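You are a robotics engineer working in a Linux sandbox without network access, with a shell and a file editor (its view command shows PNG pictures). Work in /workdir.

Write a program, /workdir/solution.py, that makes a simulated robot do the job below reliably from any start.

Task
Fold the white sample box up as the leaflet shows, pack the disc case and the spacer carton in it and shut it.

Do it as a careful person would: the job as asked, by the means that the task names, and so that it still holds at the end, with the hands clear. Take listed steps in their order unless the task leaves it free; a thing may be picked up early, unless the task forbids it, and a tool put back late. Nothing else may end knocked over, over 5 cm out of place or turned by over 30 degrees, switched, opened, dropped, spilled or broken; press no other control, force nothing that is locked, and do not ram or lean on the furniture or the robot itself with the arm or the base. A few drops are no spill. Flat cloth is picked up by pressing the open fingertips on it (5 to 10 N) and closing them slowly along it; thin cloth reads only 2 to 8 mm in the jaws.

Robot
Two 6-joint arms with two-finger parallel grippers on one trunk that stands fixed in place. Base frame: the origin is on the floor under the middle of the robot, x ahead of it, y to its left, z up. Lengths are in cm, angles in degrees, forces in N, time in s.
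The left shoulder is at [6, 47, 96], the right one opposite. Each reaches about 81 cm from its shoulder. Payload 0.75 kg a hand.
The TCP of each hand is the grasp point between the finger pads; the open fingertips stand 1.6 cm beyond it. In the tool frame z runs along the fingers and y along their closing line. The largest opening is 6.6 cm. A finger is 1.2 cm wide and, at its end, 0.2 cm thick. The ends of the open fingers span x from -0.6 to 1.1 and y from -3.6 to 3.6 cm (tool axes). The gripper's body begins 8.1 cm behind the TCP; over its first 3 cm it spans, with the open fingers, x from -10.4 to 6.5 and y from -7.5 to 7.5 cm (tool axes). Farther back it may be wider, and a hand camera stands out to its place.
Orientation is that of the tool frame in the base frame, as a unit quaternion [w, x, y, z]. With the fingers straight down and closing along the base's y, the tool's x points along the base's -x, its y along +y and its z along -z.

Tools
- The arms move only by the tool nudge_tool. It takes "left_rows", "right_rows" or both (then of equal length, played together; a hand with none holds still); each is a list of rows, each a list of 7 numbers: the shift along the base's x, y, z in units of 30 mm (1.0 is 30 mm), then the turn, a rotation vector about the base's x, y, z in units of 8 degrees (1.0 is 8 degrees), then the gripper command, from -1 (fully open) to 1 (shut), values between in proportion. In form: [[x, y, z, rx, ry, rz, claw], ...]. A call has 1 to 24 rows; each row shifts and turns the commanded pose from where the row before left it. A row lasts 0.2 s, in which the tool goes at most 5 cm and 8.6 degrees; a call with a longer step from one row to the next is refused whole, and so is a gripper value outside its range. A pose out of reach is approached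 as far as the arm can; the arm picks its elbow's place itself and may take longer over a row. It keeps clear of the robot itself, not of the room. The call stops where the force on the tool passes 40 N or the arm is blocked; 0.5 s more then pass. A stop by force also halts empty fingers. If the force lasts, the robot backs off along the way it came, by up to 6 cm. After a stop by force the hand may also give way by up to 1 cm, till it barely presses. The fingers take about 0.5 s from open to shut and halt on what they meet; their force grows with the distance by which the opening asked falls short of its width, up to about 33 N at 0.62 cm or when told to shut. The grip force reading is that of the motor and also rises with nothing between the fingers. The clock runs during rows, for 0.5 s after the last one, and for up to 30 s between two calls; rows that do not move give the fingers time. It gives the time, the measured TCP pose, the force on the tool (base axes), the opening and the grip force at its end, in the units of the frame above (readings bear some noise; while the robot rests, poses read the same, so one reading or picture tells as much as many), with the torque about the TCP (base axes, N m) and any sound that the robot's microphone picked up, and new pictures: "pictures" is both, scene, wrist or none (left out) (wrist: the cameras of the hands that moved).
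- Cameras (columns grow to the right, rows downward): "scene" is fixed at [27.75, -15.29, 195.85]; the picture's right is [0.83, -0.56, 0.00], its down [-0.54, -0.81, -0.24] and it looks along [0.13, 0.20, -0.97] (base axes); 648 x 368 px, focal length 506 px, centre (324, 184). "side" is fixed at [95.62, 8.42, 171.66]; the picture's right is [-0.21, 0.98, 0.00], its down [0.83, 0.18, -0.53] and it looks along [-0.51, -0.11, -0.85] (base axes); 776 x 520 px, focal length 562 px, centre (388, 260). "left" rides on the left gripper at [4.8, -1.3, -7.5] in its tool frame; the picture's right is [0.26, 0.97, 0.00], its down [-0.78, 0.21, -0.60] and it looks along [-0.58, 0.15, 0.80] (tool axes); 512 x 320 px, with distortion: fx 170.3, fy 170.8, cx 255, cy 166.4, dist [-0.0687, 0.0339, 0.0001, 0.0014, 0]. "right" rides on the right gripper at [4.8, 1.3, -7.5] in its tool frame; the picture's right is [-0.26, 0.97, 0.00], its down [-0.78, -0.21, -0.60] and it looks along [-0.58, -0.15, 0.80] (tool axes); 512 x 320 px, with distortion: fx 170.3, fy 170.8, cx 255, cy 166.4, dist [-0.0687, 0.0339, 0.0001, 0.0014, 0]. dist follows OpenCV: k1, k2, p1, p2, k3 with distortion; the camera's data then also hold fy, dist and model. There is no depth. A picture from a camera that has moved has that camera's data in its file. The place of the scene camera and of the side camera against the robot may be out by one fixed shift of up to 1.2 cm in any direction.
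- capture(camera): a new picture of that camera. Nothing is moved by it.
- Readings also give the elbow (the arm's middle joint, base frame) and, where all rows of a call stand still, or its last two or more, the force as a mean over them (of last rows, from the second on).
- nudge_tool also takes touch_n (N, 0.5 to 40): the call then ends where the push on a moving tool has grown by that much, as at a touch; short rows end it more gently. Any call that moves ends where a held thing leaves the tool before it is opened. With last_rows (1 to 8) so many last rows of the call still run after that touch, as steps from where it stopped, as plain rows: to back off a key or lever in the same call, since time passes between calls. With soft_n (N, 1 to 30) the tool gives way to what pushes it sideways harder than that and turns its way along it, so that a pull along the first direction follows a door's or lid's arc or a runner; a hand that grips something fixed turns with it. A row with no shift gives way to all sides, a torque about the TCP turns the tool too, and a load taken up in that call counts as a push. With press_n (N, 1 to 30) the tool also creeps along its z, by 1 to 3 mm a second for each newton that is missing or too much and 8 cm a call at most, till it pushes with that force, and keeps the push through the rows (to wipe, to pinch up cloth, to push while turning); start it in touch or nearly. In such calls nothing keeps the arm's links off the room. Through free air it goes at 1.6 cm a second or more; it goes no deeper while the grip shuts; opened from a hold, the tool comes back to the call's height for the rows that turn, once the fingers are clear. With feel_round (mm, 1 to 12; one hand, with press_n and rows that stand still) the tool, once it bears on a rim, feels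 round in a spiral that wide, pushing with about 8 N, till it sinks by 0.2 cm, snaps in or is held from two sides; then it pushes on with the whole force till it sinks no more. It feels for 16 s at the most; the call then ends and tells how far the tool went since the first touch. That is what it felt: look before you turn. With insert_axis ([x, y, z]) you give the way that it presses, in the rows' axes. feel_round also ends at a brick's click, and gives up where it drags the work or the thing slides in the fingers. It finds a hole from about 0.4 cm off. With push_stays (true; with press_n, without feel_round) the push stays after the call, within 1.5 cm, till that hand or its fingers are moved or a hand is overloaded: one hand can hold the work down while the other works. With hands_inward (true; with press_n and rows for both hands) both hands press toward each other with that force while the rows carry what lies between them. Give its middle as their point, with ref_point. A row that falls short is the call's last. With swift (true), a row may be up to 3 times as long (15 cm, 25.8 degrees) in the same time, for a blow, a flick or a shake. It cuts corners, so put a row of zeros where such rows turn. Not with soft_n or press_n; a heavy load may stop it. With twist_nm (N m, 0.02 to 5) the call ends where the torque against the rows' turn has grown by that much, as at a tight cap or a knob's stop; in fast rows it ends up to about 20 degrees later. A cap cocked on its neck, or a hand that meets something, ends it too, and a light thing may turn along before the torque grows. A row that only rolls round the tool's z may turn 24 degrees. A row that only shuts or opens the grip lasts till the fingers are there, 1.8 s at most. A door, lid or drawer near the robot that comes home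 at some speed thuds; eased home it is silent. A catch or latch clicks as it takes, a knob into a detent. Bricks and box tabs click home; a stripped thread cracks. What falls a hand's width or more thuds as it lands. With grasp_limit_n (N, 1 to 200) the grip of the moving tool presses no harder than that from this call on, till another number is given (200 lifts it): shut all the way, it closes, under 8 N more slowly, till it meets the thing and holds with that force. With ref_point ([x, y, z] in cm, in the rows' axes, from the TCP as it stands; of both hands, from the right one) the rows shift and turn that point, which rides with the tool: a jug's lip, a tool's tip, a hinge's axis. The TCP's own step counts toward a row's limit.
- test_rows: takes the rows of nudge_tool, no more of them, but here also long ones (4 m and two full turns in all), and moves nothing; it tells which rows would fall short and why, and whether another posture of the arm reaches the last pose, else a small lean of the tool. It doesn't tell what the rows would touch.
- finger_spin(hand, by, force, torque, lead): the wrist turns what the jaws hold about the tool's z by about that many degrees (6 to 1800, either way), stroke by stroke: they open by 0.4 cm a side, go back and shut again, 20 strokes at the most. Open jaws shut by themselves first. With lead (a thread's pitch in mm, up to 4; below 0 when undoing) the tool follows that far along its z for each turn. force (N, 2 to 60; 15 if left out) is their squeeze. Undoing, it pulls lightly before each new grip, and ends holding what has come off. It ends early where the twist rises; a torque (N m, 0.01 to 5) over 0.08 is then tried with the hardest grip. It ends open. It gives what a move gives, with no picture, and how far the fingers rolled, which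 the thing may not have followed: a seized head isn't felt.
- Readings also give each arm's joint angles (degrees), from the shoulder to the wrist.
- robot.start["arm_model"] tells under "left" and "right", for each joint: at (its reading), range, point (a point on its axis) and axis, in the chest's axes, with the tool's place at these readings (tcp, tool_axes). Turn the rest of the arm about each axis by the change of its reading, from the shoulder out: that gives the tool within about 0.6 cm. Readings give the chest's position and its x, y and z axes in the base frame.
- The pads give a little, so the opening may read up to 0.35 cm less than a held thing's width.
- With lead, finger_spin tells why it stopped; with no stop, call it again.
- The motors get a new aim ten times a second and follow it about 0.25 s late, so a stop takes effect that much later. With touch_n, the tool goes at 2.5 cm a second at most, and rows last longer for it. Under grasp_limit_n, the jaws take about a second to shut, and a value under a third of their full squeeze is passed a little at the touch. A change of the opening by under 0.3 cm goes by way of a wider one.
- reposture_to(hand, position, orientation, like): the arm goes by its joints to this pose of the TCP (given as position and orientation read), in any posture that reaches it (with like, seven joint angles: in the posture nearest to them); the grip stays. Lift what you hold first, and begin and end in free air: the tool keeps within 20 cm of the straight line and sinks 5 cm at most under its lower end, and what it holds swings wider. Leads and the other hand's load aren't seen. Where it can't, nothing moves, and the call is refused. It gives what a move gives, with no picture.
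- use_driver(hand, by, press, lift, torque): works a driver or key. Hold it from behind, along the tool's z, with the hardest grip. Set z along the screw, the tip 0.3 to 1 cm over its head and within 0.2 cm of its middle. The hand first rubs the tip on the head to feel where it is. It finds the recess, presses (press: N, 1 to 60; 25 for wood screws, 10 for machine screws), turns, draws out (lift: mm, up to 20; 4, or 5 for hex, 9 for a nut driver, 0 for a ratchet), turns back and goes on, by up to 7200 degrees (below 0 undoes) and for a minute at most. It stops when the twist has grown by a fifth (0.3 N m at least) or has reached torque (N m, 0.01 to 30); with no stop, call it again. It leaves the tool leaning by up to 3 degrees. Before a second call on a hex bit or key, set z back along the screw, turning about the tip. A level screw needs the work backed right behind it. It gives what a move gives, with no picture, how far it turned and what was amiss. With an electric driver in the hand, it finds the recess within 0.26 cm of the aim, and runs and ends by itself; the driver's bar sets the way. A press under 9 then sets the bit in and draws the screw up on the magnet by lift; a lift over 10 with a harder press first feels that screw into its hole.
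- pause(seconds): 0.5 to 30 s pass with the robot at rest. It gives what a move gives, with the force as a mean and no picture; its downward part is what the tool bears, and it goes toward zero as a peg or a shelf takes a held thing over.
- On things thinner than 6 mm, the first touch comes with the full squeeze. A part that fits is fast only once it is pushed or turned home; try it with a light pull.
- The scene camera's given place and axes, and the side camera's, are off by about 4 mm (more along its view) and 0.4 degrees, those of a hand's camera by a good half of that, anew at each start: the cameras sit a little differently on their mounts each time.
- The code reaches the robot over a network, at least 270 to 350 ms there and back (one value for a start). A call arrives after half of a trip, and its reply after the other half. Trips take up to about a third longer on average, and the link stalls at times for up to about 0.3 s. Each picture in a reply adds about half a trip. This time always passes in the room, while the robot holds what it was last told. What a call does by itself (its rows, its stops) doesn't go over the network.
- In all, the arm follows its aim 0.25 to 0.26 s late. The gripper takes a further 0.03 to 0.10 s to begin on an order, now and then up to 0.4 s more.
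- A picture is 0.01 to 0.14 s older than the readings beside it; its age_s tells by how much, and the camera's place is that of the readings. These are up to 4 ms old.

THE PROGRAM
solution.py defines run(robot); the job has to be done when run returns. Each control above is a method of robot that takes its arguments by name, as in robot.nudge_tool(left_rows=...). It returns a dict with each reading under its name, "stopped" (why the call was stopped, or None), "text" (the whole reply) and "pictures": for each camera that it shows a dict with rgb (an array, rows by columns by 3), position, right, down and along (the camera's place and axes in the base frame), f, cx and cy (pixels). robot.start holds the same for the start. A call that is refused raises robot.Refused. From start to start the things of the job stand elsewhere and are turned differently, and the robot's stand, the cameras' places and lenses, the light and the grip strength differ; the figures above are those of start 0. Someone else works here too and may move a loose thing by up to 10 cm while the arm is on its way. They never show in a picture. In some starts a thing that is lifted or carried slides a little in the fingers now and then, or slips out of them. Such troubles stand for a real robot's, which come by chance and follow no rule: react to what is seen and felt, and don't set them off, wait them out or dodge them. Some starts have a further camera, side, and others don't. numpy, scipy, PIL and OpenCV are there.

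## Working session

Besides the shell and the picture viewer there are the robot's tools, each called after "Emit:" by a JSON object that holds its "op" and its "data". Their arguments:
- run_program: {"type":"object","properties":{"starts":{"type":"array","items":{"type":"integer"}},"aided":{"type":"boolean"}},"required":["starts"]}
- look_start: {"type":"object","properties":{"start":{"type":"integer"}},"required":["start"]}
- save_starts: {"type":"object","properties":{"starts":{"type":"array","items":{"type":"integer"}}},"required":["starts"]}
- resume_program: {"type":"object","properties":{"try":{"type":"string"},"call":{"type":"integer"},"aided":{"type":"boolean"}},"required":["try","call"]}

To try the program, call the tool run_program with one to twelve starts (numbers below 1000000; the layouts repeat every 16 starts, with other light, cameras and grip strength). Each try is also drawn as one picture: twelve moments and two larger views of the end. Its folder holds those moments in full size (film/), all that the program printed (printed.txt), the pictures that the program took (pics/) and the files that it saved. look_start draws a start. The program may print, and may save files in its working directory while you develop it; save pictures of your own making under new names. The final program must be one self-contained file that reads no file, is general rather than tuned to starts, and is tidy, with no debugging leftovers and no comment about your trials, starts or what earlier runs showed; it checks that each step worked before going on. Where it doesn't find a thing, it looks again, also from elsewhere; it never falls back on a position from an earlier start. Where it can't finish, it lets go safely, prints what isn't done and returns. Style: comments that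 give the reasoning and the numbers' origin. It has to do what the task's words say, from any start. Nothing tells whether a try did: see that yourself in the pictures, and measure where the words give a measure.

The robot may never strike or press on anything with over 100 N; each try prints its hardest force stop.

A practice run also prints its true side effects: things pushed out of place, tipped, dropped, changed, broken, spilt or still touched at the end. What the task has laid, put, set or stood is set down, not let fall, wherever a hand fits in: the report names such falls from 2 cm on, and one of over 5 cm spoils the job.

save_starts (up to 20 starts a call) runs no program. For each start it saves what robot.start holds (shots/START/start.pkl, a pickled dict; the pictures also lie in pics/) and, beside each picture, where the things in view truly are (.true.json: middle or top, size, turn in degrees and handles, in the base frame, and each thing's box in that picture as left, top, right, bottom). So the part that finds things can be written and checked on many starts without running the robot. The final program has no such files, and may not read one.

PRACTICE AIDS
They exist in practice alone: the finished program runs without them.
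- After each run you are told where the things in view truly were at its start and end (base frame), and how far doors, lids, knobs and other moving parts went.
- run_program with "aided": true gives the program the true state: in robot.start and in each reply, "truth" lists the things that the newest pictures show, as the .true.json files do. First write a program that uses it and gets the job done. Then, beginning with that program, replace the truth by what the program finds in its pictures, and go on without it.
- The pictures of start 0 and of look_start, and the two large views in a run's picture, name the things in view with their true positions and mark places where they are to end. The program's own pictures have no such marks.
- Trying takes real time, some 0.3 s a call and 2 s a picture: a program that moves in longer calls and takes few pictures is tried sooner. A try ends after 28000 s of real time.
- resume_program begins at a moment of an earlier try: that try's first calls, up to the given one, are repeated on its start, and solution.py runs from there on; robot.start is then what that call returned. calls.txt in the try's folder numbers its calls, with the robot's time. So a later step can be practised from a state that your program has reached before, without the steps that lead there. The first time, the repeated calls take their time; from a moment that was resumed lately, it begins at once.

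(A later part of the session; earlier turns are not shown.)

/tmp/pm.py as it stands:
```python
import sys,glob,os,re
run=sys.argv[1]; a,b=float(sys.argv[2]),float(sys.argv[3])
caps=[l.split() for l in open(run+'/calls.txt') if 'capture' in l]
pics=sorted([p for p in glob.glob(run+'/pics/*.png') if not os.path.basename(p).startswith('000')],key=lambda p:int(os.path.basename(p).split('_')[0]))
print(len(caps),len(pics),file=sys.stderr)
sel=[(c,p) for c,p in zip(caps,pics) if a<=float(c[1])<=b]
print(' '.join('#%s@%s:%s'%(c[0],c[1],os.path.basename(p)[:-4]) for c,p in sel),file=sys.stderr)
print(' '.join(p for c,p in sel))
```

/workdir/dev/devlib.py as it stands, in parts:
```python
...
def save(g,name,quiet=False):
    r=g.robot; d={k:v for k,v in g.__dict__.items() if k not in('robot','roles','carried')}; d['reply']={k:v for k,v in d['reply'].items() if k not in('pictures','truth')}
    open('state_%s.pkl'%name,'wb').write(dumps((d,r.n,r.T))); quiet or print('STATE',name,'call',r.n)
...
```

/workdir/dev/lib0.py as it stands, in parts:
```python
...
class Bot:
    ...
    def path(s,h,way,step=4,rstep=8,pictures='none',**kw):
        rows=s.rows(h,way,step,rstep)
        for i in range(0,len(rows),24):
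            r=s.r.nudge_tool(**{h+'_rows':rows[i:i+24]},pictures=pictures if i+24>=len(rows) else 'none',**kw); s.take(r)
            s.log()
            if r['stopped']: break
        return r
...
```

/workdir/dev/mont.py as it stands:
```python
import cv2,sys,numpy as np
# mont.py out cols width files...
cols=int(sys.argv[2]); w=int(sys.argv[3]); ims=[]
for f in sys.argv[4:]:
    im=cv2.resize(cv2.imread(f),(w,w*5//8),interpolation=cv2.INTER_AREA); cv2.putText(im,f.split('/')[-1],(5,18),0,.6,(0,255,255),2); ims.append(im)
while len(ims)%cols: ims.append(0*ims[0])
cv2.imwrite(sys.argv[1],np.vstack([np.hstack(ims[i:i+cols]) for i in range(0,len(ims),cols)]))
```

View /tmp/m1.png

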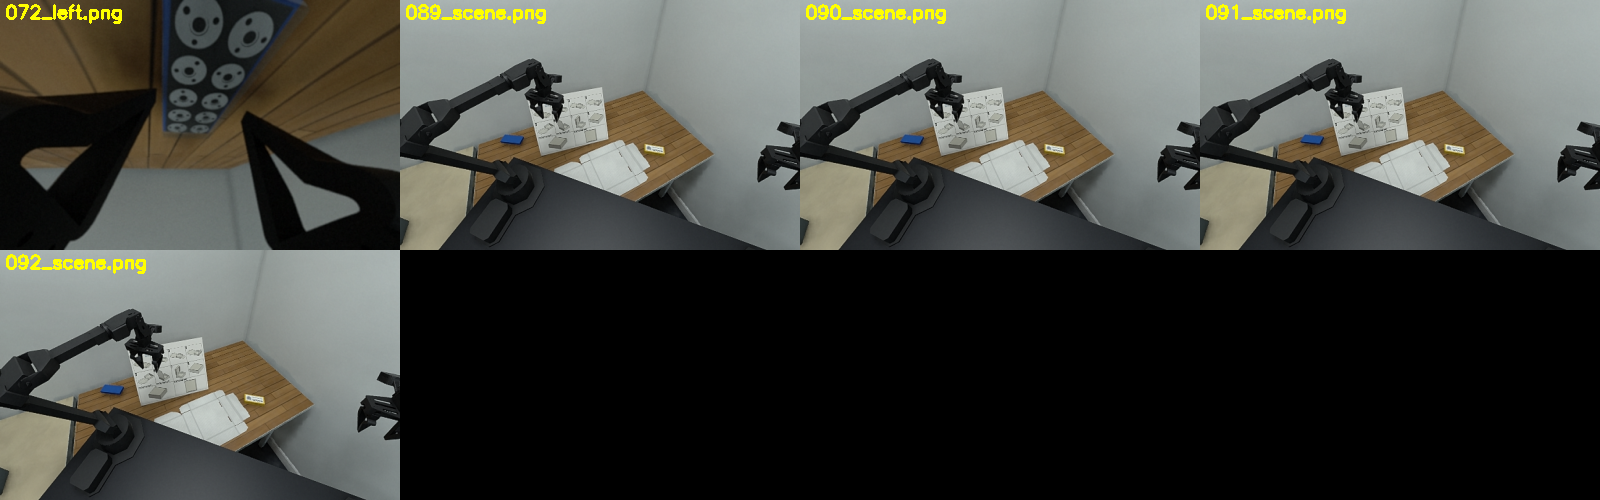

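View /tmp/m2.png

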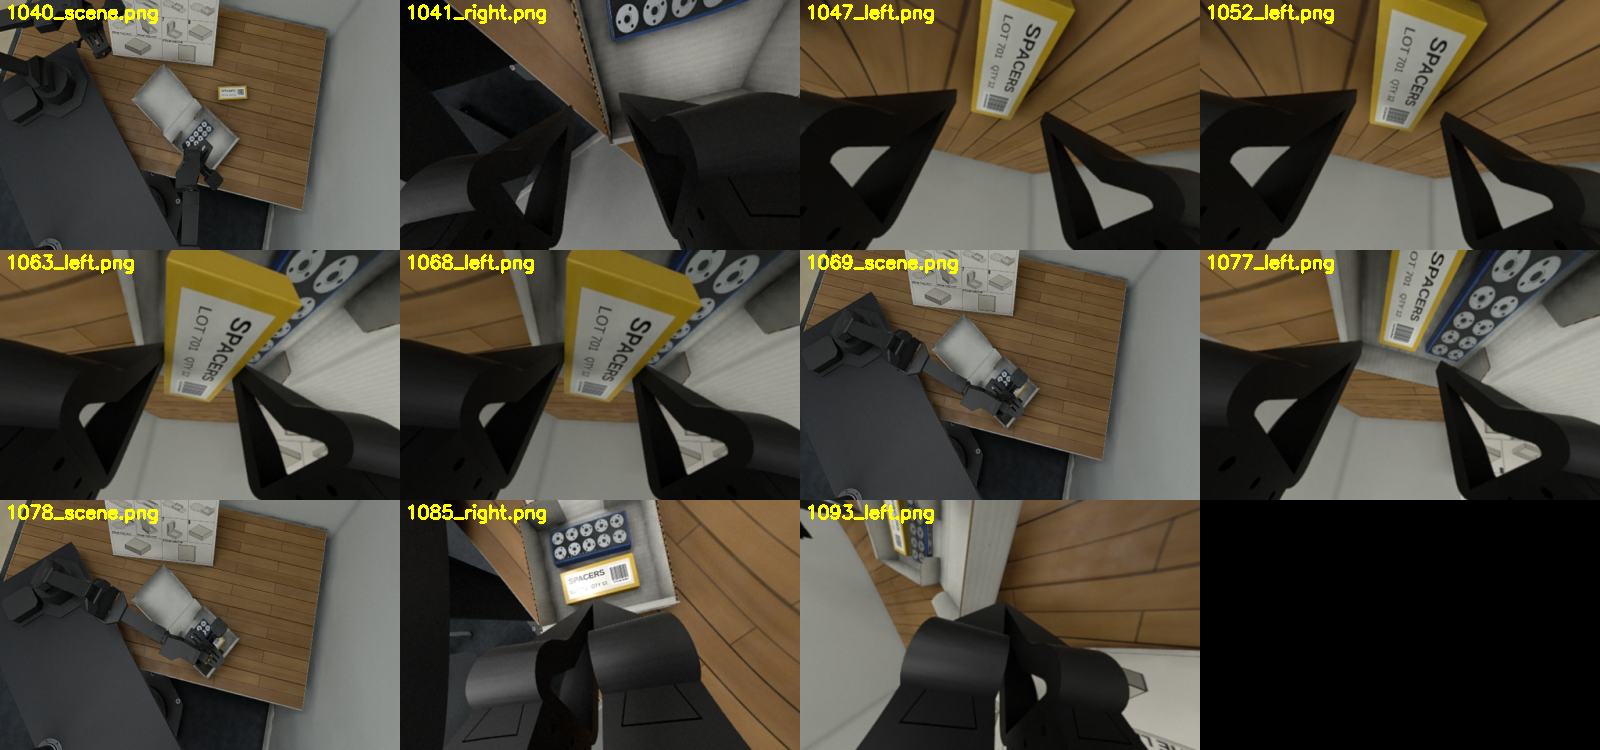

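```bash
cd /workdir; python3 - <<'E'
import glob,os
from PIL import Image, ImageDraw
import numpy as np, cv2
out=[]
for s in (220,221,222,223,224,225,226,227,229,230,234):
    ps=sorted([p for p in glob.glob(f'runs/105_start{s}/pics/*.png') if not os.path.basename(p).startswith('000')],key=lambda p:int(os.path.basename(p).split('_')[0]))
    rs=[p for p in ps if p.endswith('right.png')]
    best=None
    for p in rs[::-1][:6]:
        h=cv2.cvtColor(cv2.imread(p),cv2.COLOR_BGR2HSV)
        y=((h[...,0]>20)&(h[...,0]<35)&(h[...,1]>170)&(h[...,2]>80)).sum()
        b=((h[...,0]>100)&(h[...,0]<125)&(h[...,1]>150)&(h[...,2]>40)).sum()
        if y>100 and b>100: best=p;break
    out.append((s,best or rs[-1]))
W,H=400,250
M=Image.new('RGB',(W*4,H*3))
for i,(s,p) in enumerate(out):
    im=Image.open(p).convert('RGB').resize((W,H)); ImageDraw.Draw(im).text((5,235),f'{s} {os.path.basename(p)}',fill=(255,255,0))
    M.paste(im,((i%4)*W,(i//4)*H))
M.save('/tmp/in.png')
E
cmp solution.py bak/final_3.py && echo same; grep -nE "open\(|pickle|imwrite|truth|\.save\(" solution.py | head
```

```text
same
```

View /tmp/in.png

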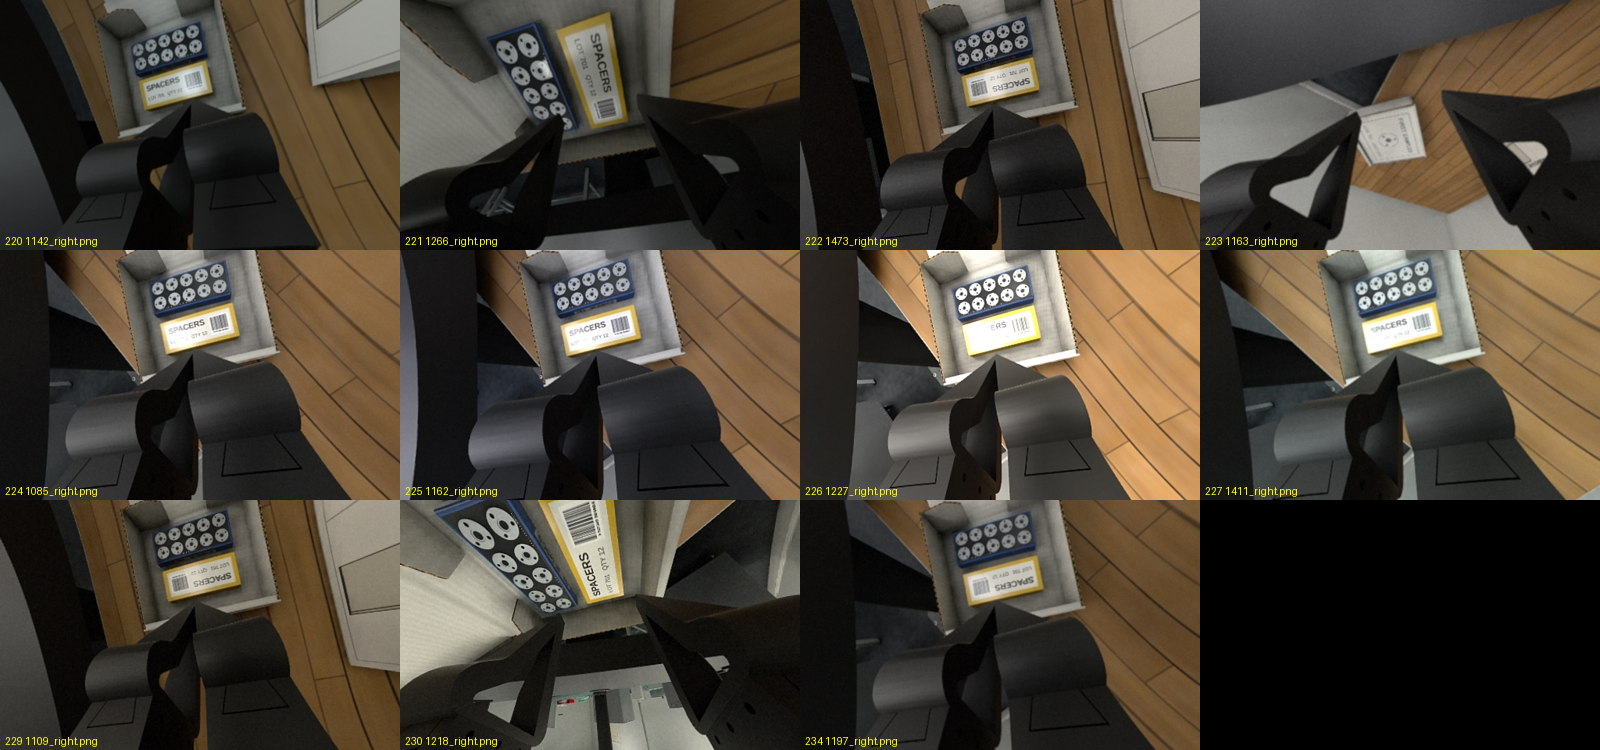

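```bash
cd /workdir; python3 dev/mont.py /tmp/m3.png 4 400 $(python3 /tmp/pm.py runs/105_start223 2215 2300 2>/dev/null)
```

```text
(no output)
```

View /tmp/m3.png

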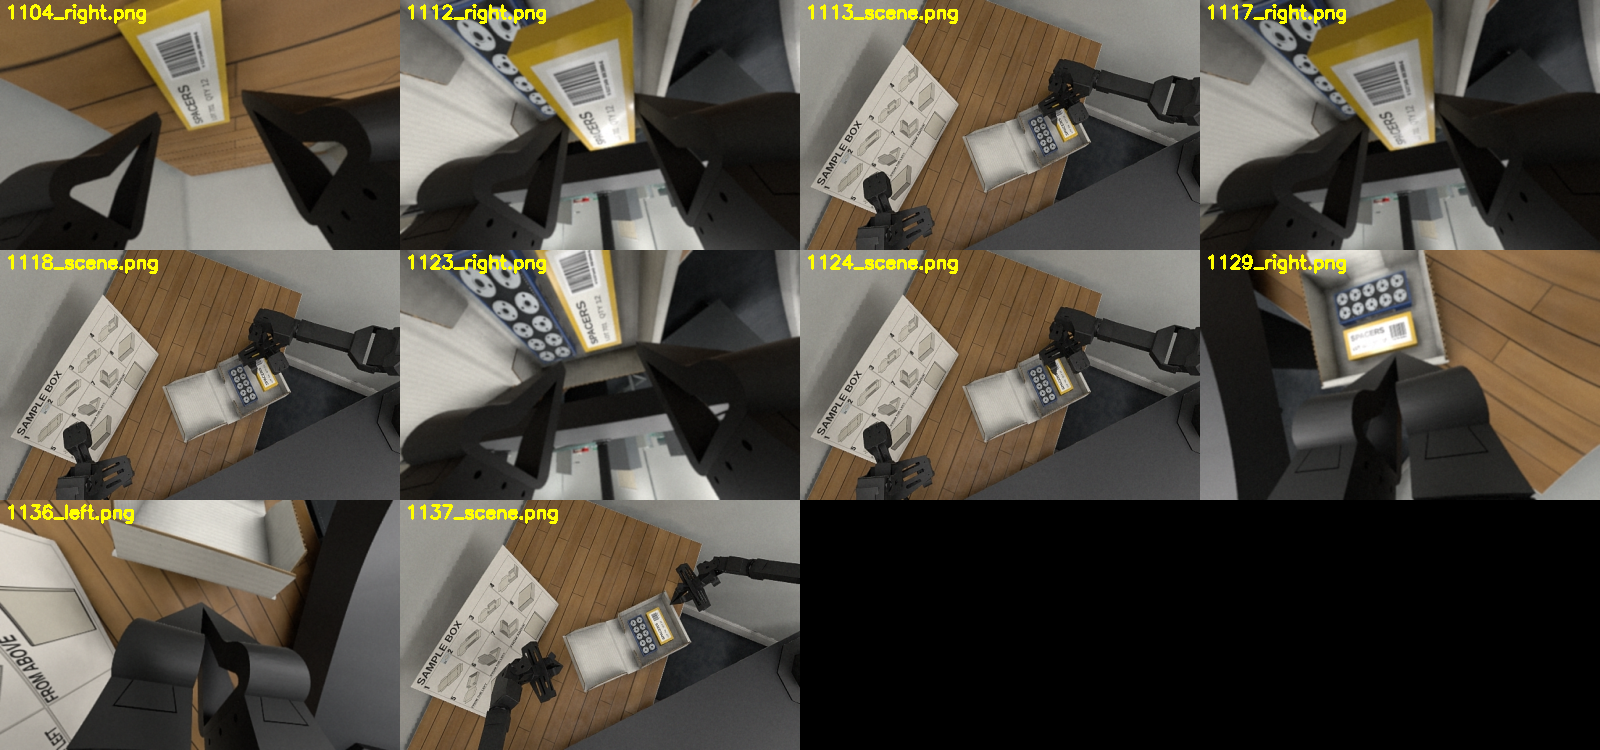

